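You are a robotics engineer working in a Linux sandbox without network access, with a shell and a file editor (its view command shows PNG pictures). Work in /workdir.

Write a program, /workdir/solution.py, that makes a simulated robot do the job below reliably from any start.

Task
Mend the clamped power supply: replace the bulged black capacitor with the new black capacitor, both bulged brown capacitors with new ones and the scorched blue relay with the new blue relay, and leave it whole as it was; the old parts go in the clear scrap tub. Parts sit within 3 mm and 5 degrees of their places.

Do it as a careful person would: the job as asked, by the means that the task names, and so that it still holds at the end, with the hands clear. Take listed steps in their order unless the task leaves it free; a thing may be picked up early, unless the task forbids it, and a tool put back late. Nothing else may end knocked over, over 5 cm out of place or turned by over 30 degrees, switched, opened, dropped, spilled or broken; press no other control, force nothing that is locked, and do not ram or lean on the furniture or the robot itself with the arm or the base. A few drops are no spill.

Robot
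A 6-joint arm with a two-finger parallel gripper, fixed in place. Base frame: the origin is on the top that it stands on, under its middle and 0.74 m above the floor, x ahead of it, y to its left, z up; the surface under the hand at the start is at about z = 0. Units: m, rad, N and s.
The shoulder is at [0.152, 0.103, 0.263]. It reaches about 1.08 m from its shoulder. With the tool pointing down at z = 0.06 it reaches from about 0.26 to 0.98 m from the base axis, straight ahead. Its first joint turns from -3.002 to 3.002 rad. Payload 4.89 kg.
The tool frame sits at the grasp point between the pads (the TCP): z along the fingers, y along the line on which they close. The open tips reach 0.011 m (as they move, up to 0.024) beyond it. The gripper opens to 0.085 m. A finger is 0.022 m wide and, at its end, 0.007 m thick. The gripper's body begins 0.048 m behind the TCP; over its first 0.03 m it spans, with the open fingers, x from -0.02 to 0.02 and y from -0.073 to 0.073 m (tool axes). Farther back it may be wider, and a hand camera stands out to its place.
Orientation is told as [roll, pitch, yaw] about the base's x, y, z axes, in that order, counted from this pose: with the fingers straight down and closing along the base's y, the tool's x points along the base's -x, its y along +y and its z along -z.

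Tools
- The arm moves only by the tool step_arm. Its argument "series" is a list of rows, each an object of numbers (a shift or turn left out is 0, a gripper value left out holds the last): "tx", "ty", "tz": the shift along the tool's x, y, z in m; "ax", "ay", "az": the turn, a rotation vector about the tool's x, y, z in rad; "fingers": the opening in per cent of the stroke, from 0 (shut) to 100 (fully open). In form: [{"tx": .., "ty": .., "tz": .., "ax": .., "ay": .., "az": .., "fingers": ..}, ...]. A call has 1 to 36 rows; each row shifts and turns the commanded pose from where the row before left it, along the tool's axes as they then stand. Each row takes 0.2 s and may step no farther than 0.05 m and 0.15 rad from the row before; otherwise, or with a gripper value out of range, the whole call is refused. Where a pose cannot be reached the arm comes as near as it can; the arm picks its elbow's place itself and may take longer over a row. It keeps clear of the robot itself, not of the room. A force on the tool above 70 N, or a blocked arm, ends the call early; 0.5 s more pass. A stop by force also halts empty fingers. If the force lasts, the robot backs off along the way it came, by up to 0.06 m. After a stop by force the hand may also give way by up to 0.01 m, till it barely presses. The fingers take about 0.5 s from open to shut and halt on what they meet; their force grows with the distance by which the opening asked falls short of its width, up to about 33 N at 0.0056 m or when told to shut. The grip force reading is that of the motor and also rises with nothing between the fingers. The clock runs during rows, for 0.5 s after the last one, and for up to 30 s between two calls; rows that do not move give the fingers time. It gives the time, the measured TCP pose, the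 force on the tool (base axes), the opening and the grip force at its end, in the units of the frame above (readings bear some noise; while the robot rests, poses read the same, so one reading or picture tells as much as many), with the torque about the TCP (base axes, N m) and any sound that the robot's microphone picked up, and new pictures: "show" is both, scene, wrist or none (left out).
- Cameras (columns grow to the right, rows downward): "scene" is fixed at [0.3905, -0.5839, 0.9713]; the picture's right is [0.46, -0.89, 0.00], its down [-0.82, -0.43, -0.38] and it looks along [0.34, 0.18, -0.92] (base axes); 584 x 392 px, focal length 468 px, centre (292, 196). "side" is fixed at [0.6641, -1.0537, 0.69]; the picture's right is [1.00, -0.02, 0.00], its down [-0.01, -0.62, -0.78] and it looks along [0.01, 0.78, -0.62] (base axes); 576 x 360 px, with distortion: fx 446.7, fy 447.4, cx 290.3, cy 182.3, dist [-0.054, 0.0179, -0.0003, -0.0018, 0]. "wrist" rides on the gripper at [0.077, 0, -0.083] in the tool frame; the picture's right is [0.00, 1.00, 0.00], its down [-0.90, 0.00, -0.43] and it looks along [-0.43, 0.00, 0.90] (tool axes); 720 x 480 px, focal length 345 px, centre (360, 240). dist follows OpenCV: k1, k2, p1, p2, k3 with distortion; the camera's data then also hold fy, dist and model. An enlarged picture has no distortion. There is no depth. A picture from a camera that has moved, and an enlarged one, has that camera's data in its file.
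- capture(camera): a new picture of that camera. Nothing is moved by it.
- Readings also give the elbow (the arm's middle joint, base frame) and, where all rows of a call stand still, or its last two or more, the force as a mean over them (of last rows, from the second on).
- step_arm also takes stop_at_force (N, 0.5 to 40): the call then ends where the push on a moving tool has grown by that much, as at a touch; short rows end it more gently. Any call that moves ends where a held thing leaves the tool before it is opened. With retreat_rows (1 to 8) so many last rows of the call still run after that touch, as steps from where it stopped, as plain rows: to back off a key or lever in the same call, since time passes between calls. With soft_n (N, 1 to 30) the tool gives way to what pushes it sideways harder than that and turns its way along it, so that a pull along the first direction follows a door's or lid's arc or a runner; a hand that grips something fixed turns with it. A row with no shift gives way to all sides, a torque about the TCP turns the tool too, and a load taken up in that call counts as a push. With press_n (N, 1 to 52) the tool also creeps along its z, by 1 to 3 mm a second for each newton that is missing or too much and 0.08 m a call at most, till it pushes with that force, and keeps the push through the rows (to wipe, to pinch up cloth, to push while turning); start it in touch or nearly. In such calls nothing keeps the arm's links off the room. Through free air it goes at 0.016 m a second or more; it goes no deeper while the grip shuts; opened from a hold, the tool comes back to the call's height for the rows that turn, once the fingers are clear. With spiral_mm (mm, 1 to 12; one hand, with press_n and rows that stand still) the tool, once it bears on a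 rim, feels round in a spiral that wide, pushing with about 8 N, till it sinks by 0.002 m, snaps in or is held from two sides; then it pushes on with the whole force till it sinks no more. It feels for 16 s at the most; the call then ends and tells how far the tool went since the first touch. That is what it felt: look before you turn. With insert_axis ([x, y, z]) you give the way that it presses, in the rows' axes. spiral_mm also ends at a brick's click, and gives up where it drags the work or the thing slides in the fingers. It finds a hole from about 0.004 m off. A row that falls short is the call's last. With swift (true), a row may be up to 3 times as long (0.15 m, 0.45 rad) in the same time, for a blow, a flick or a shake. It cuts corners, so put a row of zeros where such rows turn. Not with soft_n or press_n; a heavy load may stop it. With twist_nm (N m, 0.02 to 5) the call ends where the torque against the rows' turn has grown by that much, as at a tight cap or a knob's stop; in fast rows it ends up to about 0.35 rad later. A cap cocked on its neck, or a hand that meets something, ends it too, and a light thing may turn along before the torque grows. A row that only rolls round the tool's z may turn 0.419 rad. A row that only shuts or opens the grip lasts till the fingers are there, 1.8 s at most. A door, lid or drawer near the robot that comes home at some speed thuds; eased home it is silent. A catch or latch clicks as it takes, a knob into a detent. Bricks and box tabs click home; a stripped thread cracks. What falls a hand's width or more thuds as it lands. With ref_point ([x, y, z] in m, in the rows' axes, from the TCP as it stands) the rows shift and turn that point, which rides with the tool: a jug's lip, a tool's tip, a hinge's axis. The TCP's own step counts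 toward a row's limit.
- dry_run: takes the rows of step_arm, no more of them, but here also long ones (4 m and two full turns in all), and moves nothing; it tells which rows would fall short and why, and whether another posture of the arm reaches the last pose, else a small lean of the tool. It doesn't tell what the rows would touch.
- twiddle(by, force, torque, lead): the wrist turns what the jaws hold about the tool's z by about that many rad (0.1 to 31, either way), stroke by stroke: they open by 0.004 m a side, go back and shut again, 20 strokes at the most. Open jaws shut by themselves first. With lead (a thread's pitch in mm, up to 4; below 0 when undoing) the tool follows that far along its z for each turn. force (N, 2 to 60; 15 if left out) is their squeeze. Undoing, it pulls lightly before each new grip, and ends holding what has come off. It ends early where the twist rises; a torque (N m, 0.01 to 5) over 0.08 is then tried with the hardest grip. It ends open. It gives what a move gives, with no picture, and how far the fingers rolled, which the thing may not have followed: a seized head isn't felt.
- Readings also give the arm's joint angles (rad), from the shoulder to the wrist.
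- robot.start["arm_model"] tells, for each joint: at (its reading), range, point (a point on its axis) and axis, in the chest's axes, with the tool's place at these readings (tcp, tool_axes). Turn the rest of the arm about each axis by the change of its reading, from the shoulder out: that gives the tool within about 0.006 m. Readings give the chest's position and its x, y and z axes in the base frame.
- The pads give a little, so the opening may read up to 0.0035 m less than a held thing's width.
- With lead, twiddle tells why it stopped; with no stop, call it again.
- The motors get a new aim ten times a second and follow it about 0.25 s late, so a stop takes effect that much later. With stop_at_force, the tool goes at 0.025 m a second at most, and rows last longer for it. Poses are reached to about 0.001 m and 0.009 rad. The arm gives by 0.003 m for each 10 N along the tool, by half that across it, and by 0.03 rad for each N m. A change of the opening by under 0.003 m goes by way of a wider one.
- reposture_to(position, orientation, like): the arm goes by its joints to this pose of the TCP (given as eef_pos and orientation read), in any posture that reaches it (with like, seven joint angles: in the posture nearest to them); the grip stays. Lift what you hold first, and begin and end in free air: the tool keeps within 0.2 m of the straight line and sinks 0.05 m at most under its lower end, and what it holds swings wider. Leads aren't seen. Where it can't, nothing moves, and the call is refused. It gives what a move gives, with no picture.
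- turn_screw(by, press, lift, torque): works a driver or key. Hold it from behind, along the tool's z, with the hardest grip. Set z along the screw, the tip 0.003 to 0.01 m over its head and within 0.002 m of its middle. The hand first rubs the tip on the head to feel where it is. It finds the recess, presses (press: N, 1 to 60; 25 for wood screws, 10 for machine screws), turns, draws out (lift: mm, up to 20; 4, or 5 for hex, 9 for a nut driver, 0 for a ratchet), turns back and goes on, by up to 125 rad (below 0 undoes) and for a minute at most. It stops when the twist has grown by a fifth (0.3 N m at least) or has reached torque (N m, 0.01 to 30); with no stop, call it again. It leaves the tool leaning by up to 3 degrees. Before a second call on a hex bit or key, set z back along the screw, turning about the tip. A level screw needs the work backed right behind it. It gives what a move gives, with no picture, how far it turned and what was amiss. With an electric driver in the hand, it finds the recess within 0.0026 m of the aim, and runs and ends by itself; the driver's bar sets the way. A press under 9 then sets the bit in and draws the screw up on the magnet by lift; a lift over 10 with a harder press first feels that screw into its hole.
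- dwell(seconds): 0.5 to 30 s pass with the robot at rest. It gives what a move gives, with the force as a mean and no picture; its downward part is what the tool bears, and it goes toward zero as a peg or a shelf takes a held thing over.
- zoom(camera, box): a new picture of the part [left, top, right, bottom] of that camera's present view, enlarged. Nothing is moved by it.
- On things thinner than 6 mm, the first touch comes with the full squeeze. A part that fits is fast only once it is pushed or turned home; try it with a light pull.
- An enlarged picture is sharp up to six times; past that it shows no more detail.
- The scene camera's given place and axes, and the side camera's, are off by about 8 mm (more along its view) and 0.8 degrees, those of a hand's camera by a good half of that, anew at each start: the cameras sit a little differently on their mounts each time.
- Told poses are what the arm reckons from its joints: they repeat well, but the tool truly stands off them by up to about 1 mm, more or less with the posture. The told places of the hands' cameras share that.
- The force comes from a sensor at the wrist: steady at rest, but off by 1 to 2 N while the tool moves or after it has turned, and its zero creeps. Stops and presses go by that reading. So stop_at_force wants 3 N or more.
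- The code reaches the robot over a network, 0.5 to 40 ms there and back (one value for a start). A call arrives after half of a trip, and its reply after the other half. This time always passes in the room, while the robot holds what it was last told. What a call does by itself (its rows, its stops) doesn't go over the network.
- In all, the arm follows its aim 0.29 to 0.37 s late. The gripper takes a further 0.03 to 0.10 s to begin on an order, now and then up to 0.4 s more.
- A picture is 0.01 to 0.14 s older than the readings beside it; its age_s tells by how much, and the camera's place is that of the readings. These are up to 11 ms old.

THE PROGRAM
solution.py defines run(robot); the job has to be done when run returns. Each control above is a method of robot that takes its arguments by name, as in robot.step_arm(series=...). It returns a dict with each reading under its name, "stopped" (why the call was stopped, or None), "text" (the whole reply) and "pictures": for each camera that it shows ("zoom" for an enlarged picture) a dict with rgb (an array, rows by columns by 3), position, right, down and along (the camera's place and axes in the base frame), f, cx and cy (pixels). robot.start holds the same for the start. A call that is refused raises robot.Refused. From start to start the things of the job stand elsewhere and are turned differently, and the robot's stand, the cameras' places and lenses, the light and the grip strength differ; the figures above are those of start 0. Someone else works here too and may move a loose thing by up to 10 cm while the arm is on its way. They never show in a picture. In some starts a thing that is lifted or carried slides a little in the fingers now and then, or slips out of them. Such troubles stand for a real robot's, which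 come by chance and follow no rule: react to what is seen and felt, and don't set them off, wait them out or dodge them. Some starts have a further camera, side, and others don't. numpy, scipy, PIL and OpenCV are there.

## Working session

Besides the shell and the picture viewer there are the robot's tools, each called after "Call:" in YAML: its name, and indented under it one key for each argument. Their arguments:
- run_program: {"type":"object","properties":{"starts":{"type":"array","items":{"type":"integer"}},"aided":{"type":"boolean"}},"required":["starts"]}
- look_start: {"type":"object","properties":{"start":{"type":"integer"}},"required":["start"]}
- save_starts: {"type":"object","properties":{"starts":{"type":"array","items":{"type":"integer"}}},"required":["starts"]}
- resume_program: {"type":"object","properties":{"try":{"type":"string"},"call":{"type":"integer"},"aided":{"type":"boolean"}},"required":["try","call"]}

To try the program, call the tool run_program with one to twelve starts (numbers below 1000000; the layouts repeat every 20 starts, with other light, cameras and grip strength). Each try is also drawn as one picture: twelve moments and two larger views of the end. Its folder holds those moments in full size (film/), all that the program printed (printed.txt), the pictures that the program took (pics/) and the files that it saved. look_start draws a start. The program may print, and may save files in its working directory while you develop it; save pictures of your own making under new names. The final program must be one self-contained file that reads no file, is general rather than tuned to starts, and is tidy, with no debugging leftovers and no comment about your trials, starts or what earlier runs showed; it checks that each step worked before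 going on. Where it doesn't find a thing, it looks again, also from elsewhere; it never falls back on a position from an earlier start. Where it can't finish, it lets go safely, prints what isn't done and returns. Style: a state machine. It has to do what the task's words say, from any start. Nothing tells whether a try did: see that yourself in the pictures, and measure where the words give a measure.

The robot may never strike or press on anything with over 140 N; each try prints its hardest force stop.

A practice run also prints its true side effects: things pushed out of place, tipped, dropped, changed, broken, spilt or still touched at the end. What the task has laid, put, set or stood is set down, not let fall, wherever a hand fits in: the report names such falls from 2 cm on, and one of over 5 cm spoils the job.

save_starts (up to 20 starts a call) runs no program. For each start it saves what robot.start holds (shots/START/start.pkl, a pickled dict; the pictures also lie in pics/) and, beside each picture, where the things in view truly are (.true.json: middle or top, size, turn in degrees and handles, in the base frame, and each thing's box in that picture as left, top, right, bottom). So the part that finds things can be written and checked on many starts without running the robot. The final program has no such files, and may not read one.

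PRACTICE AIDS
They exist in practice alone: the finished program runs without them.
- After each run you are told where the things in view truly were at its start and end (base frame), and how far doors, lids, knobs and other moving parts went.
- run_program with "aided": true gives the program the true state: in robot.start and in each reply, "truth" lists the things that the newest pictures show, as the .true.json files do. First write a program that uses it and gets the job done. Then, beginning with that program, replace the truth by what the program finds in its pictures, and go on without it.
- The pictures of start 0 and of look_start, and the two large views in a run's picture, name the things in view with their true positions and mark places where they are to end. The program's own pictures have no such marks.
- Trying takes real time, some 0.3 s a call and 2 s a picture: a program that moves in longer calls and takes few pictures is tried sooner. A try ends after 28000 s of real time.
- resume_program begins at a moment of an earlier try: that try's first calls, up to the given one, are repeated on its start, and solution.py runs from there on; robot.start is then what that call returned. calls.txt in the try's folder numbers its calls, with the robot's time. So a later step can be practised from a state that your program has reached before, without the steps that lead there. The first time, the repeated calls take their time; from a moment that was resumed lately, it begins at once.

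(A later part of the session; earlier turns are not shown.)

```bash
cd /workdir && cat src/b_view.py src/c_things.py
```

```text
# ---------------------------------------------------------------------------- pictures

BRIGHT, BLUE, RED = np.array([[1, 1, 1], [-3, 0, 3], [3, -3, 0]], np.float32) / 3
SEEN = 0.55
GIVE = 0.75 * MM


def log_colour(rgb):
    return np.log(np.asarray(rgb, np.float32) + 10)


def sample(image, pixels):
    """Values of `image` at fractional pixels; zero outside."""
    flat = np.clip(pixels, -9, 9999).reshape(-1, 2).astype(np.float32)
    n = len(flat)
    padded = np.zeros((n // 1024 * 1024 + 1024, 2), np.float32)
    padded[:n] = flat
    values = cv2.remap(image, padded.reshape(-1, 1024, 2), None, cv2.INTER_LINEAR)
    return values.reshape((-1,) + image.shape[2:])[:n].reshape(pixels.shape[:-1] + image.shape[2:])


def cells(frame, box, cell):
    """A raster of points on the plane of `frame`: columns along x, rows along y."""
    x, y = np.meshgrid(np.arange(box[0], box[2], cell), np.arange(box[1], box[3], cell))
    return frame.out(np.dstack([x, y, 0 * x]))


class View:
    """A picture with the pose of its camera (x right, y down, z along the view)."""

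    def __init__(self, picture, correction=Pose()):
        axes = np.array([picture["right"], picture["down"], picture["along"]], float).T
        u, _, vt = np.linalg.svd(axes)
        self.told = Pose(picture["position"], u @ vt)
        self.pose = self.told @ correction
        self.rgb = np.ascontiguousarray(picture["rgb"], np.uint8)
        self.f = np.array([picture["f"], picture.get("fy") or picture["f"]], float)
        self.centre = np.array([picture["cx"], picture["cy"]]) - 0.5
        self.size = np.array(self.rgb.shape[1::-1])
        self.mask = np.ones(self.rgb.shape[:2], np.float32)
        self.blurred = (None, None)

    def pixels(self, points):
        q = self.pose.into(points)
        return q[..., :2] / np.maximum(q[..., 2:], 1e-4) * self.f + self.centre

    def sees(self, points):
        return sample(self.mask, self.pixels(points)) > 0.99

    def hide(self, corners):
        """Leaves out the part of the picture that a convex body covers."""
        outline = cv2.convexHull(np.clip(self.pixels(corners), -1e5, 1e5).astype(np.int32))
        cv2.fillConvexPoly(self.mask, outline, 0.0)

    def smooth(self, place, length):
        """The picture blurred by about `length` at the distance of `place`."""
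        pixels = length * self.f[0] / np.linalg.norm(place - self.pose.p)
        sigma = 1.4 ** np.round(np.log(np.clip(pixels, 0.5, 12)) / np.log(1.4))
        if sigma != self.blurred[0]:
            self.blurred = sigma, cv2.GaussianBlur(self.rgb.astype(np.float32), (0, 0), sigma)
        return self.blurred[1]


# ---------------------------------------------------------------------------- shapes and their edges

def stroke(a, b, faces, higher, cue, weight, step):
    """Samples of a straight edge across which `cue` rises toward `higher`.

    It shows where exactly one of its two `faces` is turned to the camera.
    """
    a, b = np.array(a, float), np.array(b, float)
    length = np.linalg.norm(b - a)
    n = max(1, round(length / step))
    rest = np.r_[unit(b - a), higher, cue, faces[0], faces[1], weight * length / n]
    return np.c_[a + np.outer((np.arange(n) + 0.5) / n, b - a), np.tile(rest, (n, 1))]


def patch(corners, face, cue, weight=1.0, step=1.5, sides=None):
    """The border of a convex patch on a flat face; `cue` is higher inside."""
    corners = np.array(corners, float)
    middle, edges = corners.mean(0), []
    for i in range(len(corners)) if sides is None else sides:
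        a, b = corners[i], corners[(i + 1) % len(corners)]
        inward = np.cross(face, b - a)
        edges.append(stroke(a, b, (face, np.zeros(3)), unit(inward * (inward @ (middle - a))), cue, weight, step))
    return np.vstack(edges)


def oblong(x0, x1, y0, y1, z):
    return [(x0, y0, z), (x1, y0, z), (x1, y1, z), (x0, y1, z)]


def rounded(half_x, half_y, radius, n):
    """The outline of an oblong whose corners are rounded with `n` points each."""
    angles = (np.arange(4)[:, None] + (np.arange(n) + 0.5) / n).ravel() * np.pi / 2
    way = np.c_[np.cos(angles), np.sin(angles), 0 * angles]
    return np.sign(way) * [half_x - radius, half_y - radius, 0] + radius * way


def prism(outline, height, fillet, cue, weight=1.0, step=1.5):
    """The silhouette of a convex prism below z = 0 with rounded rims; `cue` is higher inside."""
    following = np.roll(outline, -1, 0)
    normals = unit(np.cross(following - outline, UP))
    edges = []
    for a, b, normal, before in zip(outline, following, normals, np.roll(normals, 1, 0)):
        edges.append(stroke(a - fillet * UP, a - (height - fillet) * UP, (normal, before),
                            -unit(normal + before), cue, weight, step))
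        for angle in np.array([1, 3, 5, 7]) * np.pi / 8:
            upper, out, lower = (np.sin(t) * normal + np.cos(t) * UP for t in angle + np.array([-1, 0, 1]) * np.pi / 8)
            shift = fillet * (out - normal) - (fillet if out[2] > 0 else height - fillet) * UP
            edges.append(stroke(a + shift, b + shift, (upper, lower), -out, cue, weight, step))
    return np.vstack(edges)


class Shape:
    """The edges by which a thing is known, given in millimetres in its own frame."""

    def __init__(self, *edges):
        table = np.vstack(edges)
        self.point, self.tangent, self.higher, self.cue = (table[:, i:i + 3] for i in (0, 3, 6, 9))
        self.point = self.point * MM
        self.faces, self.weight = table[:, 12:18].reshape(-1, 2, 3), table[:, 18]
        self.grazing = np.where(self.faces[:, 1].any(1), 0.0, 0.2)[:, None]

    def trace(self, pose, view, most=2000):
        """The edges that face the camera: their points, the way across them, cues and weights."""
        toward = unit(pose.into(view.pose.p) - self.point)
        facing = np.einsum("ni,nki->nk", toward, self.faces) > self.grazing
        keep = np.flatnonzero(facing[:, 0] != facing[:, 1])
        keep = keep[::len(keep) // most + 1]
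        across = np.cross(toward[keep], self.tangent[keep])
        weight = self.weight[keep] * np.linalg.norm(across, axis=1)
        across = unit(across * np.sum(across * self.higher[keep], 1, keepdims=True))
        return pose.out(self.point[keep]), across @ pose.R.T, self.cue[keep].astype(np.float32), weight

    def scores(self, pose, views, reach, offsets=np.zeros((1, 3)), most=2000):
        """How well the pictures show the edges within `reach`, up to 1, and how much edge was looked at.

        Both are given for each offset of the pose.
        """
        total, seen, whole = 0.0, 0.0, 1e-9
        for view in views:
            points, across, cue, weight = self.trace(pose, view, most)
            sides = [view.pixels(points + side * reach * across + offsets[:, None]) for side in (1, -1)]
            high, low = (log_colour(sample(view.smooth(pose.p, reach / 3), side)) for side in sides)
            shown = (sample(view.mask, sides[0]) * sample(view.mask, sides[1]) > 0.99) * weight
            rise = np.maximum(np.tanh(np.einsum("mni,ni->mn", high - low, cue) / 0.25), -0.5)
            total, seen, whole = total + (rise * shown).sum(1), seen + shown.sum(1), whole + weight.sum()
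        return total / np.maximum(seen, 0.6 * whole), seen

    def score(self, pose, views, reach=0.3 * MM, give=0.0):
        """The score of one pose, where each picture may be off by `give`."""
        return float(self.scores(pose, [self.aligned(pose, view, reach, give) for view in views], reach)[0][0])

    def evidence(self, pose, views, reach=0.3 * MM, give=0.0):
        """Grows with each edge that is shown and shrinks with each that is not."""
        score, seen = self.scores(pose, [self.aligned(pose, view, reach, give) for view in views], reach)
        return float((score[0] - 0.4) * seen[0])

    def shown(self, pose, view):
        """The share of the edges facing the camera that nothing hides."""
        points, _, _, weight = self.trace(pose, view)
        return float(weight @ view.sees(points) / (weight.sum() + 1e-9))

    def aligned(self, pose, view, reach, give):
        """The view with its camera shifted sideways by up to `give`, so that it fits the pose best."""
        if not give:
            return view
        offsets = square(give, give / 3) @ view.pose.R.T
        view = copy.copy(view)
        view.pose = view.pose.shifted(-offsets[self.scores(pose, [view], reach, offsets)[0].argmax()])
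        return view

    def search(self, poses, offsets, views, reach):
        """The best of the poses, each tried at all offsets."""
        table = np.array([self.scores(pose, views, reach, offsets, most=90)[0] for pose in poses])
        i, j = np.unravel_index(table.argmax(), table.shape)
        return poses[i].shifted(offsets[j])

    def misses(self, pose, view, reach):
        """How far across each edge the picture shows it, and how much that counts."""
        points, across, cue, weight = self.trace(pose, view)
        along = np.cross(across, unit(points - view.pose.p))
        step = reach / 8
        offsets = np.arange(-11, 12) * step
        line = points[:, None] + offsets[:, None] * across[:, None]
        image = view.smooth(pose.p, step)
        colour = sum(sample(image, view.pixels(line + t * 0.3 * MM * along[:, None])) for t in (-1, 0, 1)) / 3
        level = np.einsum("nki,ni->nk", log_colour(colour), cue)
        rise = level[:, 4:-2] - level[:, 2:-4]
        peak = np.argmax(rise * np.exp(-0.7 * (offsets[3:-3] / reach) ** 2), 1) + 3
        row = np.arange(len(points))
        near = peak[:, None] + np.arange(-3, 4)
        window = colour[row[:, None], near]
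        slope = np.maximum(np.einsum("nki,ni->nk", np.diff(window, axis=1), window[:, 5] - window[:, 1]), 0) ** 2
        miss = offsets[peak] + step * (slope @ np.arange(-2.5, 3)) / (slope.sum(1) + 1e-9)
        strength = np.tanh(np.maximum(level[row, peak + 2] - level[row, peak - 2], 0) / 0.25) ** 2
        return points, across, miss, weight * strength * view.sees(line[:, [3, -4]]).all(1)

    def fit(self, pose, views, slack, reaches, axes=np.eye(3), first=None):
        """Draws the pose onto the edges; `slack` is how far from `first` it may go along and about `axes`."""
        first = first or pose
        x = np.r_[(pose.p - first.p) @ axes, vec_of(pose.R @ first.R.T) @ axes]
        for reach in reaches:
            points, across, miss, weight = map(np.concatenate, zip(*(self.misses(pose, v, reach) for v in views)))
            rows = np.c_[across @ axes, np.cross(points - pose.p, across) @ axes]
            noise = reach / 4
            change = np.zeros(6)
            for spread in (4, 2, 1, 1):
                w = weight / (1 + ((miss - rows @ change) / (spread * noise)) ** 2) ** 2 / (9 * noise) ** 2
                change = np.linalg.solve(rows.T * w @ rows + np.diag(np.power(slack, -2.0)),
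                                         rows.T * w @ miss - x / np.square(slack))
            x = x + change
            pose = Pose(first.p + axes @ x[:3], rot_vec(axes @ x[3:]) @ first.R)
        return pose


# ---------------------------------------------------------------------------- the things of the job

class Solid:
    """An obstacle: a box with rounded upright corners, hollow if it has a `wall`."""

    def __init__(self, pose, half, radius=0.0, wall=0.0):
        self.pose, self.half, self.radius, self.wall = pose, np.array(half, float), radius, wall

    def distance(self, points):
        q = np.abs(self.pose.into(points)) - self.half + [self.radius, self.radius, 0]
        side = box_distance(q[..., 0], q[..., 1]) - self.radius
        if self.wall:
            side = np.maximum(side, -side - self.wall)
        return box_distance(side, q[..., 2])

    def corners(self):
        ring = rounded(*self.half[:2], self.radius, 4)
        return self.pose.out(np.vstack([ring + self.half[2] * UP, ring - self.half[2] * UP]))


def box_distance(a, b):
    return np.hypot(np.maximum(a, 0), np.maximum(b, 0)) + np.minimum(np.maximum(a, b), 0)


def block_of(frame, x0, x1, y0, y1, height, radius=0.0, wall=0.0):
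    """A solid that stands on the plane of `frame`, given in millimetres."""
    middle = Pose(np.array([x0 + x1, y0 + y1, height]) / 2 * MM)
    return Solid(frame @ middle, np.array([x1 - x0, y1 - y0, height]) / 2 * MM, radius * MM, wall * MM)


class Kind:
    """A sort of part, given in millimetres.

    Its `body` looks the same however it is spun, its `marks` show the spin, and its `fine` print
    serves the last fit.  An old one is less blue at the points `hurt` than at the points `sound`.
    `socket` is what is printed on the board at its place.
    """

    def __init__(self, name, half, height, pins, body, marks, fine, hurt, sound, socket):
        self.name, self.half, self.height = name, np.array(half) * MM, height * MM
        self.length = (height + pins) * MM
        self.round = half[0] == half[1]
        self.body, self.marks, self.whole = Shape(*body), Shape(*marks), Shape(*body, *marks, *fine)
        self.hurt, self.sound, self.socket = hurt * MM, sound * MM, Shape(*socket)

    def solid(self, pose):
        return Solid(pose @ Pose(-self.length / 2 * UP), [*self.half, self.length / 2], self.half[0] * self.round)

    def hull(self, pose):
        """Points that span the body and the tips of the pins."""
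        ring = circle(self.half[0], n=24) if self.round else grid([-1, 0, 1], [-1, 0, 1], [0]) * [*self.half, 0]
        return pose.out(np.vstack([ring, ring - self.height * UP, ring * (0.4 if self.round else 0.7) - self.length * UP]))

    def middle(self, pose):
        return pose.out(-self.height / 2 * UP)

    def resting(self, R, place):
        """The pose with the axes `R` in which it rests on the point `place`."""
        pose = Pose(R[:, 2] * self.height / 2, R)
        return pose.shifted(place - self.hull(pose)[:, 2].min() * UP)

    def levelled(self, R):
        """The nearest axes to `R` in which it can rest."""
        if self.round and abs(R[2, 2]) < 0.8:
            up = unit(UP - R[2, 2] * R[:, 2])
        else:
            face = 2 if self.round else np.abs(R[2]).argmax()
            up = R[:, face] * np.sign(R[2, face])
        return rot_vec(unit(np.cross(up, UP)) * np.arccos(min(up[2], 1.0))) @ R

    def attitudes(self):
        """The ways in which it can rest, each with a half turn of headings; opposite headings look alike."""
        quarter, halves = np.pi / 2, np.radians(np.arange(0, 360, 10)).reshape(2, -1)
        if self.round:
            return [(np.eye(3), [0.0]), (rot_y(np.pi), [0.0])] + [(rot_y(quarter), half) for half in halves]
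        sides = [rot_y(quarter) @ rot_z(k * quarter) for k in range(4)]
        return [(rot_y(np.pi), halves[0])] + list(itertools.product([np.eye(3)] + sides, halves))


def holes(*places):
    return [patch(circle(radius, n=16) + [x, y, 0], UP, cue, 2.0)
            for x, y in places for radius, cue in ((1.25, -BRIGHT), (2.2, BLUE))]


def capacitor(name, radius, height, disc, cross, stripe_end, dash_width, dashes):
    body = [prism(circle(radius, n=24), height, 1.0, -BRIGHT, 0.5),
            patch(circle(disc, n=24), UP, BRIGHT, sides=[i for i in range(24) if not 10 <= i < 14])]
    marks, sweep = [], np.radians(25)
    for side in (1, -1):
        out = np.array([-np.cos(sweep), side * np.sin(sweep), 0])
        inward = side * np.cross(UP, out)
        marks.append(stroke(out * (disc + 0.4), out * (radius - 0.4), (UP, 0 * UP), inward, BRIGHT, 3.0, 0.5))
        marks.append(stroke(out * radius - UP, out * radius - stripe_end * UP, (out, 0 * UP), inward, BRIGHT, 1.0, 1.5))
    for top, bottom in dashes:
        corners = [(-radius, y * dash_width / 2, -z) for y, z in ((1, top), (1, bottom), (-1, bottom), (-1, top))]
        marks.append(patch(corners, (-1, 0, 0), -BRIGHT, step=0.6))
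    fine = [patch(oblong(-a, a, -b, b, 0), UP, -BRIGHT, 0.5) for a, b in ((cross, 0.25), (0.25, cross))]
    return Kind(name, (radius, radius), height, 6, body, marks, fine,
                circle(0.2 * disc, n=12), circle(0.93 * disc, n=12), holes((-5, -3.3), (-5, 3.3), (5, 0)))


def relay(name):
    bar = patch(oblong(-14.3, -11.5, -6.75, 6.75, 0), UP, BRIGHT, 2.0, 0.7)
    return Kind(name, (15, 8), 24, 5, [prism(rounded(15, 8, 0.8, 2), 24, 0.8, BLUE), bar], [bar], [],
                circle(3.0, n=12) + [7, 0, 0], grid([-10.7], np.arange(-6, 7), [0]),
                holes((-10.8, -4.8), (-10.8, 4.8), (6, 0), (12, 0)))


BLACK_CAP = capacitor("black capacitor", 15, 35, 11.1, 9.05, 30.7, 2.4, [(5.4, 10.7), (13.3, 18.6), (21.3, 26.6)])
BROWN_CAP = capacitor("brown capacitor", 11, 30, 8.15, 6.65, 24.7, 1.8, [(4, 8.3), (10.4, 14.7), (17, 21.3)])
RELAY = relay("blue relay")

# The design of the station, in millimetres in its own frame.
BOARD_Z = 30 * MM
SOCKETS = [("C1", BLACK_CAP, -55, 10), ("C7", BROWN_CAP, 47, 4), ("C8", BROWN_CAP, 80, 4), ("RL1", RELAY, 0, 0)]
LABELS = np.array([(-55.30, -13.78, 7), (-0.74, -15.93, 10.5), (46.69, -15.78, 7), (80.07, -16.01, 7),
                   (53.81, 56.27, 15), (71.45, 56.23, 16)])
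MAT = (-148, 356, -50, 263)
WORK_AREA = (-176, 560, -280, 330)
CLAMP = [(-110, 125, -30, 107, 14), (-134, 148, 26, 50, 9), (-100, 110, -27, 103, 30),
         (-107, -91, -23, 99, 34), (103, 119, -23, 99, 34)]
FITTINGS = [(-80, -33, 36, 48, 33), (-5, 84, 29, 40, 33), (-25, -14, 40, 49, 34), (-82, -59, 52, 74, 49),
            (-50, -30, 61, 70, 45), (-82, -70, 82, 91, 43), (-8, 34, 52, 88, 60), (52, 88, 62, 71, 40),
            (-58, -17, 82, 97, 62), (46, 91, 82, 97, 62)]
NEIGHBOURS = [(-700, -205, -45, 500, 55), (-700, -170, 290, 500, 270), (600, 1200, -200, 500, 70),
              (560, 1200, 260, 500, 270)]
STATION = Shape(patch(oblong(*MAT, 0), UP, RED, step=12),
                patch(oblong(-110, 125, -30, 107, 10), UP, -RED, step=12),
                *(patch(oblong(x, x + 15, -23, 99, 33), UP, BLUE, 2.0, 8) for x in (-106.5, 103.5)))
TUB = Shape(patch(rounded(72, 57, 24, 5) + 45 * UP, UP, BLUE, step=4), patch(rounded(64, 49, 16, 5), UP, BLUE, 0.5, 4))
BLOCK = Shape(patch(oblong(-72, 72, -48, 48, 14), UP, BRIGHT, step=4))
CARD = Shape(patch([(-210, 0, 0), (210, 0, 0), (210, 50, 100), (-210, 50, 100)], unit(np.array([0, -2, 1])), BLUE,
                   step=8, sides=[0, 1, 3]))


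@dataclass(eq=False)
class Part:
    """One part and where it is: "socket", "loose", "hand", "tub" or "missing".

    It is `confirmed` once a second search has found it at the same place.
    """
    kind: Kind
    old: bool
    where: str
    pose: Pose
    searches: int = 0
    confirmed: bool = False

    @property
    def name(self):
        return ("old " if self.old else "new ") + self.kind.name

    @property
    def middle(self):
        return self.kind.middle(self.pose)

    @property
    def upright(self):
        return self.pose.R[2, 2] > 0.9


class Bench:
    """All that is known of the workplace."""

    def __init__(self, station):
        self.station = station
        self.tub = self.block = self.card = None
        self.parts, self.strangers = [], []

    def seat(self, kind, x, y):
        return self.station @ Pose([x * MM, y * MM, BOARD_Z + kind.height])

    def furniture(self):
        solids = [block_of(self.station, *box) for box in CLAMP + FITTINGS + NEIGHBOURS]
        if self.tub:
            solids += [block_of(self.tub, -72, 72, -57, 57, 46, 24, wall=8), block_of(self.tub, -66, 66, -51, 51, 4, 18)]
        if self.block:
            solids.append(block_of(self.block, -72, 72, -48, 48, 14))
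        card, half = (self.card, 213) if self.card else (self.station @ Pose([0.1, 0.235, 0]), 400)
        return solids + [block_of(card, -half, half, 0.45 * z - 2, 200, z + 45) for z in range(0, 270, 45)]

    def solids(self, without=None):
        return self.furniture() + [part.kind.solid(part.pose) for part in self.parts
                                   if part is not without and part.where in ("socket", "loose", "tub")]

    def ground(self, points):
        """The points, brought to the height of what a part would rest on there."""
        z = np.zeros(len(points))
        for frame, (x0, x1, y0, y1, height) in ((self.station, CLAMP[2]), (self.block, (-72, 72, -48, 48, 14)),
                                                (self.tub, (-66, 66, -51, 51, 4))):
            if frame:
                x, y = frame.into(points)[:, :2].T / MM
                z[(x0 < x) & (x < x1) & (y0 < y) & (y < y1)] = height * MM
        return np.c_[points[:, :2], z + self.station.p[2]]

    def place_tub(self, pose):
        """Notes where the tub stands; what is in it has gone along."""
        for part in self.parts:
            if part.where == "tub" and self.tub and pose:
                part.pose = pose @ self.tub.inv() @ part.pose
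        self.tub = pose

    def in_tub(self, point):
        return self.tub is not None and (np.abs(self.tub.into(point)[:2]) < [0.066, 0.051]).all()


def gaps(solids, points):
    return np.min([solid.distance(points) for solid in solids], 0)
```

```bash
cd /workdir && cat src/d_plan.py
```

```text
# ---------------------------------------------------------------------------- planning

FINGER = np.array([(0, 37), (0, 0), (7.5, 0), (13.5, 8), (16, 30), (32, 43), (34, 56)]) * MM
CAMERAS = [(38, 92, -16, 16, -125, -72), (-62, -37, -20, 20, -130, -72)]
LEANS = (0, 15, -15, 25, -25, 35, -35, 45, -45, 55, -55)
HOVER = 45 * MM
LITTER = 36 * MM  # what may lie about unseen is no taller than this and the usual gap
SNUG, ROOMY = 2.5 * MM, 6 * MM


def tip_reach(width):
    return 0.024 - 0.013 * (width / STROKE) ** 2


def finger_points(width, side, profile):
    """Points of one finger in the tool frame; `profile` holds (outward, back from the tip)."""
    y, z = side * (width / 2 + profile[:, 0]), tip_reach(width) - profile[:, 1]
    return np.vstack([np.c_[np.full(len(y), x), y, z] for x in np.linspace(-11, 11, 5) * MM])


@functools.lru_cache(maxsize=64)
def hand_points(width):
    """Points on the hand in the tool frame, and the berth that each is given."""
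    profile = np.vstack([np.linspace(a, b, 2 + int(np.linalg.norm(b - a) / 0.005)) for a, b in zip(FINGER, FINGER[1:])])
    fingers = np.vstack([finger_points(width, side, profile) for side in (1, -1)])
    body = [grid([-20, 0, 20], np.linspace(-70, 70, 11), [-48, -63, -78])]
    body += [circle(40, z, 16) for z in range(-75, -200, -25)]
    body += [grid(*(np.linspace(box[i], box[i + 1], 4) for i in (0, 2, 4))) for box in CAMERAS]
    body = np.vstack(body) * MM
    return np.vstack([fingers, body]), np.r_[np.zeros(len(fingers)), np.full(len(body), 4 * MM)]


def jaw_axes(closing, lean):
    """Tool axes that close along `closing` and point down as well as they can, then lean ahead."""
    z = unit(closing[2] * closing - UP)
    return np.c_[np.cross(closing, z), closing, z] @ rot_y(-lean)


@dataclass
class Grasp:
    """A hold on a part: the tool in the part's frame, the width held and the play on each side."""
    tool: Pose
    width: float
    play: float
    lean: float

    @property
    def open(self):
        return self.width + 2 * self.play


def cheapest(options, judge):
    """The best of (cost, choice); `judge` adds a further cost, or rules a choice out with None."""
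    best, least = None, np.inf
    for cost, choice in sorted(options, key=lambda option: option[0]):
        if cost >= least:
            break
        more = judge(choice)
        if more is not None and cost + more < least:
            best, least = choice, cost + more
    return best


class Planner:
    """Chooses grasps, places and paths that are in reach and keep clear of what is on the bench."""

    def __init__(self, arm, bench):
        self.arm, self.kinematics, self.bench = arm, arm.kinematics, bench
        self.foot = Solid(Pose([*self.kinematics.foot[:2], 0.0]), [0.15, 0.15, 0.3], 0.15)

    @property
    def home(self):
        return Pose(self.bench.station.out([0.03, -0.08, 0.2]), hand_axes(self.bench.station.yaw))

    def clearance(self, tool, width, solids, load=None, spare=0.008, floor=0.0):
        """The least gap around hand, wrist and load; below zero where the pose is out of reach."""
        solution = self.kinematics.solve(tool, spare)
        if solution is None:
            return -1.0
        elbow, inner, _, outer = solution[1]
        arm = np.vstack([np.linspace(inner, elbow, 8)[:4], np.linspace(inner, outer, 4)])
        points, berth = hand_points(round(width, 3))
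        points, berth = np.vstack([tool.out(points), arm]), np.r_[berth, np.full(len(arm), 0.065)]
        if load is not None:
            points, berth = np.vstack([points, tool.out(load)]), np.r_[berth, np.zeros(len(load))]
        low = (points[:, 2] - berth).min()
        near = [s for s in solids if s.pose.p[2] + s.half[2] > low - 0.03] + [self.foot]
        return min(low - floor - self.bench.station.p[2], (gaps(near, points) - berth).min())

    def risk(self, tool, width, solids, least=0.6 * MM):
        """The cost of going straight down to this pose, or None if the hand cannot."""
        if not self.kinematics.reaches(tool.shifted(HOVER * UP), 0.004):
            return None
        gap = self.clearance(tool, width, solids)
        return None if gap < least else 0.25 * max(0.0, 4 - gap / MM)

    def route(self, goal, width, solids, load):
        """Poses through which the hand gets to `goal`: up, across and down."""
        start = self.arm.pose
        for floor, via in itertools.product((LITTER, 0.0), ([], [self.home])):
            for height in (0.0, 0.09, 0.11, 0.135, 0.17, 0.23, 0.32):
                path = [pose.at_height(max(pose.p[2], height)) for pose in [start] + via + [goal]]
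                if all(self.passes(a, b, width, solids, load, floor) for a, b in zip(path, path[1:])):
                    return path + [goal]
        raise Trouble("no free path for the hand")

    def passes(self, start, goal, width, solids, load, floor):
        poses = [start] + self.arm.line(start, goal, 0.02)
        spares = np.minimum(0.0004 * np.arange(len(poses)), 0.001)
        if any(self.clearance(pose, width, solids, load, spare, floor) < 8 * MM for pose, spare in zip(poses, spares)):
            return False
        joints = [self.kinematics.solve(pose, 0.0)[0] for pose in poses]
        return np.abs(np.diff(joints, axis=0)).max() < 0.6

    def viewpoint(self, target, toward, distance, mount, width, load=None, centred=0.3):
        """A pose from which the camera sees `target`, from the direction `toward` if it can."""
        solids, now = self.bench.solids(), self.arm.pose
        inward = unit((self.kinematics.foot - target) * [1, 1, 0])
        options = []
        bends = [0 * UP] + [size * way for size in (0.25, 0.5, 0.8, 1.2) for way in (inward, 2 * UP - inward)]
        for bend, farther in itertools.product(bends, (0.0, 0.06)):
            sight = unit(unit(toward) + bend)
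            eye = target + (distance + farther) * sight
            for turn, lean in itertools.product(np.arange(-6, 6) * np.pi / 6, np.arange(-0.7, 0.7, 0.15)):
                R = hand_axes(self.bench.station.yaw + turn, lean)
                x, y, z = (R @ mount.R).T @ unit(target - eye)
                if abs(x) < 0.55 * z and -0.35 * z < y < 0.02 * z:
                    swing = abs(wrap(self.bench.station.yaw + turn - now.yaw)) + 0.3 * abs(turn)
                    cost = 5 * (np.linalg.norm(sight - unit(toward)) + farther) + 0.2 * swing
                    cost += centred * np.hypot(x, y + 0.15) / z
                    options.append((cost, Pose(eye - R @ mount.p, R)))

        def judge(tool):
            return 0.0 if self.clearance(tool, width, solids, load, floor=LITTER) > 15 * MM else None

        return cheapest(options, judge)

    def grasps(self, part):
        """All ways to take hold of the part, each with its cost."""
        kind, R = part.kind, part.pose.R
        standing = abs(R[2, 2]) > 0.9
        if kind.round and standing:
            closings = [(R @ rot_z(a)[:, 1], 2 * kind.half[0], 0.3 * abs(a)) for a in np.arange(-12, 12) * np.pi / 12]
        else:
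            across = [(unit(np.cross(R[:, 2], UP)), 2 * kind.half[0], 0.0)] if kind.round else \
                     [(R[:, 1], 2 * kind.half[1], 0.0), (R[:, 0], 2 * kind.half[0], 0.8)]
            closings = [(side * way, width, cost + 0.2 * (side < 0))
                        for way, width, cost in across + [(R[:, 2], kind.length, 2.0)] if abs(way[2]) < 0.6
                        for side in (1, -1)]
        for way, width, cost in closings:
            if width == kind.length:
                holds = [(kind.length / 2, past, 0.0) for past in (9 * MM, 6 * MM)]
            elif part.upright:
                holds = [(kind.height - 16 * MM, 10 * MM, 0.0), (4 * MM, 10 * MM, 0.7)]
            else:
                holds = [(share * kind.height, past * MM, 0.06 * (10 - past) + 0.5 - share)
                         for share in (0.3, 0.5) for past in (10, 6, 3, 0)]
            for lean, (depth, past, more) in itertools.product(np.radians(LEANS), holds):
                if past + 11 * MM * abs(np.sin(lean)) < 3 * MM:
                    continue
                axes = jaw_axes(way, lean)
                tool = Pose(part.pose.out(-depth * UP) - (tip_reach(width) - past) * axes[:, 2], axes)
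                for play in (ROOMY, SNUG):
                    yield cost + more + 1.5 * abs(lean) + 0.3 * (play == SNUG), \
                        Grasp(part.pose.inv() @ tool, width, play, lean)

    def grasp(self, part, seat):
        """The best grasp, and whether it lets the part go straight into `seat`."""
        solids = self.bench.solids(without=part)
        options = list(self.grasps(part))

        def picking(grasp):
            return self.risk(part.pose @ grasp.tool, grasp.open, solids)

        def seating(grasp):
            risks = picking(grasp), self.risk(seat @ grasp.tool, grasp.width + 2 * SNUG, solids)
            return None if None in risks else sum(risks)

        def scrapping(grasp):
            risk, tub = picking(grasp), self.bench.tub
            if risk is None or tub is None:
                return risk
            far_end = Pose(tub.out([0.035, 0, 0.05]), hand_axes(tub.yaw, grasp.lean))
            return risk + (not self.kinematics.reaches(far_end, 0.008))

        def staging(grasp):
            risk = picking(grasp)
            pose = None if risk is None else self.stage(part, grasp.tool, grasp.open, 3 * MM)
            if pose is None:
                return None
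            return risk + 10 * (1 - pose.R[2, 2]) + 4 * (1 + (pose @ grasp.tool).R[2, 2])

        if part.old:
            return cheapest(options, scrapping), False
        direct = part.upright and cheapest([o for o in options if abs(o[1].lean) < 0.3], seating)
        return (direct, True) if direct else (cheapest(options, staging), False)

    def free_places(self, part):
        """Open places on the bench in front of the board, the handiest first."""
        station = self.bench.station
        places = station.out(grid(np.arange(-100, 320, 30), np.arange(-250, -100, 30), [0]) * MM)
        room = gaps(self.bench.solids(without=part) + self.bench.strangers, places + 5 * MM * UP)
        span = np.linalg.norm((places - self.kinematics.foot)[:, :2], axis=1)
        cost = np.abs(span - 0.62) + np.linalg.norm(places - station.p, axis=1) - 4 * np.minimum(room, 0.09)
        return [places[i] for i in np.argsort(cost) if room[i] > 0.045]

    def stage(self, part, hold, width, least=0.6 * MM):
        """Where to set the part down in the open, as near to upright as this hold allows."""
        solids, flat = self.bench.solids(without=part), part.kind.levelled(part.pose.R)
        attitudes = [part.kind.levelled(rot_vec(flat @ hold.R[:, 1] * k * np.pi / 2) @ flat) for k in (0, 1, -1)]
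        for attitude in sorted(attitudes, key=lambda A: -round(A[2, 2])):
            if (attitude @ hold.R)[2, 2] > -0.4:
                continue
            heading = Pose(R=attitude if attitude[2, 2] > 0.9 else attitude @ hold.R).yaw
            for place in self.free_places(part)[:12:4]:
                for turn in sorted(np.arange(-5, 7) * np.pi / 6, key=abs):
                    pose = part.kind.resting(rot_z(self.bench.station.yaw + turn - heading) @ attitude, place)
                    if self.risk(pose @ hold, width, solids, least) is not None:
                        return pose
        return None

    def scrap_place(self, part, hold, grasp, avoid):
        """Where to set the part down in the tub: far away, so that the near side stays free for the rest."""
        bench, kind = self.bench, part.kind
        solids, inside = bench.solids(without=part), block_of(bench.tub, -64, 64, -49, 49, 200, 16)
        taken = [other.kind.solid(other.pose) for other in bench.parts if other.where == "tub"] + avoid
        spots = bench.tub.out(grid(np.arange(-48, 49, 6), np.arange(-33, 34, 6), [4]) * MM) - bench.tub.p
        options = []
        for turn, tilt in itertools.product(np.arange(-2, 3) * np.pi / 4, (0.0, 0.25, 0.5)):
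            pose = kind.resting(hand_axes(bench.tub.yaw + turn, grasp.lean + tilt) @ hold.R.T, bench.tub.p)
            outlines = kind.hull(pose) + spots[:, None]
            room = np.minimum(gaps(taken, outlines), 0.01).min(1) if taken else np.full(len(spots), 0.01)
            fits = (inside.distance(outlines + 0.02 * UP).max(1) < -5 * MM) & (room > 4 * MM)
            span = np.linalg.norm((bench.tub.p + spots - self.kinematics.foot)[:, :2], axis=1)
            costs = 0.05 * abs(turn) + 10 * tilt - 10 * span - 40 * room
            options += [(cost, pose.shifted(spot)) for cost, spot in zip(costs[fits], spots[fits])]
        return cheapest(options, lambda pose: self.risk(pose @ hold, grasp.width + 2 * SNUG + 2 * MM, solids))
```

```bash
cd /workdir && cat src/e_sight.py
```

```text
# ---------------------------------------------------------------------------- finding things

def around(points, margin):
    """The corners of a small cube around each point."""
    return (np.reshape(points, (-1, 1, 3)) + margin * grid(*[[-1, 1]] * 3)).reshape(-1, 3)


def turned(pose, degrees):
    return [Pose(pose.p, rot_z(np.radians(a)) @ pose.R) for a in degrees]


def find_flat(shape, pose, views, span, turn):
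    """The pose and score of a large thing that stands within `span` and `turn` degrees of `pose`."""
    if not views:
        return pose, 0.0
    while span > 5 * MM or turn > 2:
        step, angle = max(span / 12, 2 * MM), np.clip(turn / 4, 1, 8)
        pose = shape.search(turned(pose, np.arange(-turn, turn + 0.1, angle)), square(span, step), views, 1.2 * step)
        span, turn = 2.4 * step, 2 * angle
    pose = shape.fit(pose, views, [0.01, 0.01, 1e-5, 1e-4, 1e-4, 0.05], [4 * MM, 3 * MM])
    return pose, max(shape.score(pose, [view], 3 * MM) for view in views)


def find_station(view):
    """The pose and score of the station, found by its red mat and blue jaws."""
    points = cells(Pose(), (-1.2, -1.2, 1.2, 1.2), 8 * MM)
    red = log_colour(sample(view.rgb, view.pixels(points))) @ RED
    seen = view.sees(points)
    if not seen.any():
        return None, 0.0
    density = cv2.GaussianBlur(np.maximum(red - np.median(red[seen]) - 0.15, 0) * seen, (0, 0), 12)
    middle = points[np.unravel_index(density.argmax(), density.shape)]
    found = []
    for yaw in np.radians(np.arange(0, 360, 45)):
        pose = level(*middle, yaw) @ Pose(-np.array([MAT[0] + MAT[1], MAT[2] + MAT[3], 0]) / 2 * MM)
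        found.append(find_flat(STATION, pose, [view], 0.17, 24))
    return max(found, key=lambda pair: pair[1])


def read_labels(view, station):
    """The pixels at which the picture shows the board's printed labels, by their number."""
    cell, box, span = 0.2 * MM, np.array([-90, -45, 115, 85]) * MM, 80
    points = cells(station.shifted(BOARD_Z * UP), box, cell)
    plan = sample(view.rgb.mean(2, dtype=np.float32), view.pixels(points)) + 5
    paper = cv2.morphologyEx(plan, cv2.MORPH_CLOSE, np.ones((11, 11)))
    ink = np.maximum(0.8 - plan / paper, 0)
    fault = np.maximum(np.abs(np.log(paper / cv2.blur(paper, (41, 41)))), 1.0 - view.sees(points))
    places = np.round((LABELS[:, :2] * MM - box[:2]) / cell).astype(int)
    widths = np.round(LABELS[:, 2] * MM / cell / 2).astype(int)
    answers = []
    for (x, y), w in zip(places, widths):
        inside, around = (cv2.boxFilter(ink, -1, (2 * (w + m) + 1, 2 * (12 + m) + 1), normalize=False) for m in (2, 9))
        answer = np.minimum((inside - 3 * (around - inside)) / (w * 50), 0.12)
        answers.append(np.maximum(answer, 0)[y - span:y + span + 1, x - span:x + span + 1])
    agreed = sum(cv2.dilate(answer, np.ones((11, 11))) for answer in answers)
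    agreed = cv2.GaussianBlur(agreed, (0, 0), 3)
    shift = np.array(np.unravel_index(agreed.argmax(), agreed.shape)[::-1]) - span
    found = {}
    for i, (place, w) in enumerate(zip(places + shift, widths)):
        place, size = place.astype(float), (2 * int(w) + 13, 35)
        for _ in range(6):
            moments = cv2.moments(cv2.getRectSubPix(ink, size, tuple(place)))
            place += np.array([moments["m10"], moments["m01"]]) / (moments["m00"] + 1e-9) - (np.array(size) - 1) / 2
        if moments["m00"] > 1.5 * w and cv2.getRectSubPix(fault.astype(np.float32), size, tuple(place)).max() < 0.3:
            found[i] = view.pixels(station.out([*(box[:2] + place * cell), BOARD_Z]))
    return found


def solve_mount(views, sightings, station):
    """The camera's correction and the station's pose that make all sightings of the labels agree."""
    labels = np.c_[LABELS[:, :2] * MM, np.full(len(LABELS), BOARD_Z)]

    def misses(x):
        places, errors = (station @ level(*x[6:])).out(labels), []
        for view, found in zip(views, sightings):
            view.pose = view.told.nudged(x)
            scale = np.linalg.norm(view.pose.p - station.p) / view.f[0] / MM
            errors += [(view.pixels(places[i]) - pixel) * scale for i, pixel in found.items()]
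        return np.concatenate(errors)

    x = np.zeros(10)
    for spread in (2.0, 0.1):
        x = least_squares(lambda x: np.r_[misses(x), x], x, x_scale=MM, loss="cauchy", f_scale=spread).x
    return Pose().nudged(x), station @ level(*x[6:]), float(np.percentile(np.abs(misses(x)), 80)) * MM


def odd_places(views, bench):
    """Places on the open bench that look like neither wood nor mat, the oddest first."""
    cell, box = 2 * MM, np.array(WORK_AREA)[[0, 2, 1, 3]] * MM
    points = cells(bench.station.shifted(12 * MM * UP), box, cell)
    total, count = 0.0, 0.0
    for view in views:
        ray = points - view.pose.p
        ground = points - ray * 12 * MM / ray[..., 2:]
        steep = -ray[..., 2] / np.linalg.norm(ray, axis=-1)
        free = view.sees(points) & (steep > 0.6) & ~shaded(view, bench, box, cell, points.shape[:2])
        colour = log_colour(sample(view.smooth(view.pose.p + 0.3 * UP, MM), view.pixels(points)))
        colour = colour @ np.c_[BRIGHT / 0.45, BLUE / 0.3, RED / 0.25]
        x, y = np.moveaxis(bench.station.into(ground)[..., :2] / MM, -1, 0)
        mat = (MAT[0] < x) & (x < MAT[1]) & (MAT[2] < y) & (y < MAT[3])
        odd = np.minimum(*(strangeness(colour, free & region) for region in (mat, ~mat)))
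        weight = free * steep ** 4
        total, count = total + weight * np.minimum(odd, 1.5), count + weight
    odd = cv2.GaussianBlur((total / (count + 0.05)).astype(np.float32), (0, 0), 2.5)
    _, patches, stats, _ = cv2.connectedComponentsWithStats((odd > 0.5).astype(np.uint8))
    small = (patches > 0) & (stats[patches, cv2.CC_STAT_AREA] * cell ** 2 < 0.008)
    peaks = np.argwhere((odd == cv2.dilate(odd, np.ones((11, 11)))) & small)
    return [points[i, j] - 12 * MM * UP for i, j in sorted(peaks, key=lambda ij: -odd[tuple(ij)])]


def shaded(view, bench, box, cell, size):
    """The cells of a raster just above the bench that the furniture hides from this view."""
    mask, eye = np.zeros(size, np.uint8), bench.station.into(view.pose.p)
    for solid in bench.furniture():
        corners = bench.station.into(solid.corners())
        spread = (eye[2] - 12 * MM) / (eye[2] - np.minimum(corners[:, 2:], 0.065))
        outline = (eye[:2] + (corners[:, :2] - eye[:2]) * spread - box[:2]) / cell
        cv2.fillConvexPoly(mask, cv2.convexHull(np.round(outline).astype(np.int32)), 1)
    return cv2.dilate(mask, np.ones((3, 3))) > 0


def strangeness(colour, region):
    """How far each cell's colour is from the usual colour of the region around it."""
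    if region.sum() < 200:
        return np.full(region.shape, 9.0)
    usual = np.median(colour[region], 0)
    weight = (region & (np.linalg.norm((colour - usual) * [0.5, 1, 1], axis=-1) < 0.8)).astype(np.float32)
    local = (cv2.blur(colour * weight[..., None], (45, 45)) + 0.01 * usual) / (cv2.blur(weight, (45, 45))[..., None] + 0.01)
    return np.linalg.norm(colour - local, axis=-1)


def hide_foreground(view, place, solids):
    """Masks the low things nearby that stand between the camera and `place`."""
    step = MM * unit(view.pose.p - place)
    for solid in solids:
        whole = Solid(solid.pose, solid.half, solid.radius)
        if 0 < whole.distance(place + step) < whole.distance(place) < 0.15 and solid.corners()[:, 2].max() < 0.075:
            view.hide(solid.corners())


def polish(kind, pose, views, slack, axes=np.eye(3)):
    """Draws a part's pose onto the pictures, first by its body and then by its print."""
    first = pose
    pose = kind.body.fit(pose, views, slack, [2.5 * MM, 1.5 * MM, MM], axes)
    if kind.round:
        spins = [rot_z(a) for a in np.radians(np.arange(0, 360, 4))]
        merit = [kind.marks.evidence(pose @ Pose(R=spin), views, 0.8 * MM) for spin in spins]
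        spin = Pose(R=spins[int(np.argmax(merit))])
        first, pose = first @ spin, pose @ spin
    return kind.whole.fit(pose, views, slack, [MM, 0.6 * MM, 0.4 * MM, 0.4 * MM], axes, first)


def resting_slack(pose, bench):
    """How far a resting part may be from the height and tilt that were assumed for it."""
    if bench.ground(pose.p[None])[0, 2] > bench.station.p[2] + 5 * MM:
        return [0.01, 0.01, 4 * MM, 0.2, 0.2, 0.3]
    return [0.01, 0.01, 0.3 * MM, 0.01, 0.01, 0.3] if pose.R[2, 2] > 0.9 else [0.01, 0.01, MM, 0.06, 0.06, 0.3]


def recognise(views, place, span, kinds, bench):
    """The kind and pose of a part that is not yet known and rests near `place`, or None."""
    spots = bench.ground(place + square(span, 2 * MM))
    spots = spots[gaps(bench.solids(), spots + 12 * MM * UP) > 5 * MM]
    best, most = None, 0.0
    for kind in kinds if len(spots) else []:
        for R, headings in kind.attitudes():
            poses = [kind.resting(rot_z(heading) @ R, place) for heading in headings]
            pose = kind.body.search(poses, spots - place, views, 1.5 * MM)
            if kind.body.score(pose, views, 1.5 * MM) < 0.3:
                continue
            pose = polish(kind, pose, views, resting_slack(pose, bench))
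            evidence = kind.whole.evidence(pose, views, give=GIVE)
            LOG('hyp', kind.name, R[2].round(1), round(evidence), round(kind.whole.score(pose, views, give=GIVE), 2))
            if evidence > most:
                best, most = (kind, pose), evidence
    return best


def follow(kind, pose, view, span, bench):
    """The pose of a resting part that should be within `span` of `pose`, or None if it is seen to be gone."""
    near = kind.whole.search([pose], square(2 * MM, 0.4 * MM), [view], 0.4 * MM)
    near = kind.whole.fit(near, [view], [MM, MM, 0.3 * MM, 0.01, 0.01, 0.03], [0.6 * MM, 0.4 * MM])
    middle = Pose(kind.middle(pose), pose.R)
    angles = [0] if kind.round and abs(pose.R[2, 2]) > 0.9 else range(-20, 21, 5)
    poses = [turn @ middle.inv() @ pose for turn in turned(middle, angles)]
    moved = kind.body.search(poses, square(span, 1.5 * MM), [view], 1.2 * MM)
    moved = polish(kind, moved, [view], resting_slack(moved, bench))
    stayed, went = (kind.whole.score(option, [view]) for option in (near, moved))
    shown = kind.whole.shown(pose, view)
    LOG('follow', kind.name, round(stayed, 2), round(went, 2), round(shown, 2))
    if went > max(SEEN, stayed + 0.03):
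        return moved
    if shown > 0.25 and stayed < 0.7 * min(shown, 0.6):
        return None
    return near if shown > 0.6 else pose


def follow_held(kind, pose, view, axes):
    """The pose of a part in the fingers that should be near `pose`, or None if it cannot be made out."""
    turn = 0.1 if kind.round else 0.01
    loose = [4 * MM, 2 * MM, 4 * MM, turn, 0.2, turn]
    firm = polish(kind, pose, [view], [0.3 * MM, 2 * MM, 0.1 * MM, 0.01, 0.005, turn], axes)
    middle = Pose(kind.middle(pose), axes)
    poses = [middle @ Pose(R=rot_y(a)) @ middle.inv() @ pose for a in np.radians(np.arange(-30, 31, 5))]
    slid = kind.body.search(poses, square(12 * MM, 1.5 * MM)[:, [0, 2, 1]] @ axes.T, [view], 1.2 * MM)
    options = [firm] + [polish(kind, start, [view], loose, axes) for start in (pose, slid)]
    scores = [kind.whole.score(option, [view]) for option in options]
    fine = [kind.whole.score(option, [view], 0.12 * MM) for option in options]
    for option, a, b in zip(options, scores, fine):
        LOG('  inhand', (option.p - pose.p) @ axes * 1e3, np.degrees(vec_of(option.R @ pose.R.T) @ axes), round(a, 2), round(b, 2))
    best = int(np.argmax(np.array(fine) * [1.08, 1, 0.98]))
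    return options[best] if scores[best] > 0.45 else None


def spoilt(kind, pose, views):
    """Whether the part's top is bulged or scorched; None where no picture shows it."""
    blues = []
    for view in views:
        hurt, sound = pose.out(kind.hurt), pose.out(kind.sound)
        if unit(view.pose.p - pose.p) @ pose.R[:, 2] > 0.55 and view.sees(np.vstack([hurt, sound])).mean() > 0.8:
            blues.append([np.median(log_colour(sample(view.rgb, view.pixels(p))) @ BLUE) for p in (hurt, sound)])
    LOG('spoilt', kind.name, np.round(blues, 2).tolist())
    if not blues:
        return None
    hurt, sound = np.mean(blues, 0)
    return bool(hurt < min(sound - 0.3, 0.3))


class Eye:
    """The camera on the hand."""

    def __init__(self, robot, arm):
        self.robot, self.arm = robot, arm
        self.lens = View(robot.start["pictures"]["wrist"])
        self.told_mount = arm.pose.inv() @ self.lens.told
        self.correction = Pose()

    @property
    def mount(self):
        return self.told_mount @ self.correction

    def snap(self, points=None):
        """A picture with the fingers masked out, enlarged onto `points` if they are given."""
        if points is None:
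            picture = self.robot.capture(camera="wrist")["pictures"]["wrist"]
        else:
            picture = self.robot.zoom(camera="wrist", box=self.frame(points))["pictures"]["zoom"]
        view = View(picture, self.correction)
        self.arm.anchor(view.told.p - self.arm.pose.R @ self.told_mount.p)
        for side in (1, -1):
            for profile in (FINGER[:5], np.vstack([FINGER[[0, 4, 5, 6]], [(-0.02, 0.062), (0.036, 0.07)]])):
                view.hide(self.arm.pose.out(around(finger_points(self.arm.width, side, profile), MM)))
        view.hide(self.arm.pose.out(grid([-24, 24], [-75, 75], [-44, -60]) * MM))
        return view

    def frame(self, points):
        """A box of the picture's own proportions around these points."""
        self.lens.pose = self.arm.pose @ self.mount
        pixels, size = self.lens.pixels(points), self.lens.size
        low, high = np.clip(pixels.min(0), 0, size), np.clip(pixels.max(0), 0, size)
        steps = np.gcd(*size)
        extent = size // steps * int(np.ceil(steps * np.clip(((high - low) / size).max(), 1 / 6, 1)))
        corner = np.clip(np.round((low + high - extent) / 2), 0, size - extent)
        return [int(v) for v in (*corner, *(corner + extent))]

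    def calibrate(self, views, tools, sightings, station):
        """Learns how the camera sits on the hand, and returns the station's exact pose."""
        if sum(len(found) >= 3 for found in sightings) < 4:
            raise Trouble("the board's labels cannot be read")
        correction, station, error = solve_mount(views, sightings, station)
        LOG('calib', correction.p * 1e3, vec_of(correction.R) * 1e3, error * 1e3, [len(f) for f in sightings])
        if error > MM:
            raise Trouble("the pictures of the board do not agree")
        rows = np.vstack([np.c_[tool.R, np.eye(3)] for tool in tools])
        offsets = np.concatenate([view.told.p - tool.p for view, tool in zip(views, tools)])
        turn = Rotation.from_matrix([tool.R.T @ view.told.R for view, tool in zip(views, tools)]).mean()
        self.told_mount = Pose(np.linalg.lstsq(rows, offsets, rcond=None)[0][:3], turn.as_matrix())
        self.correction = correction
        return station
```

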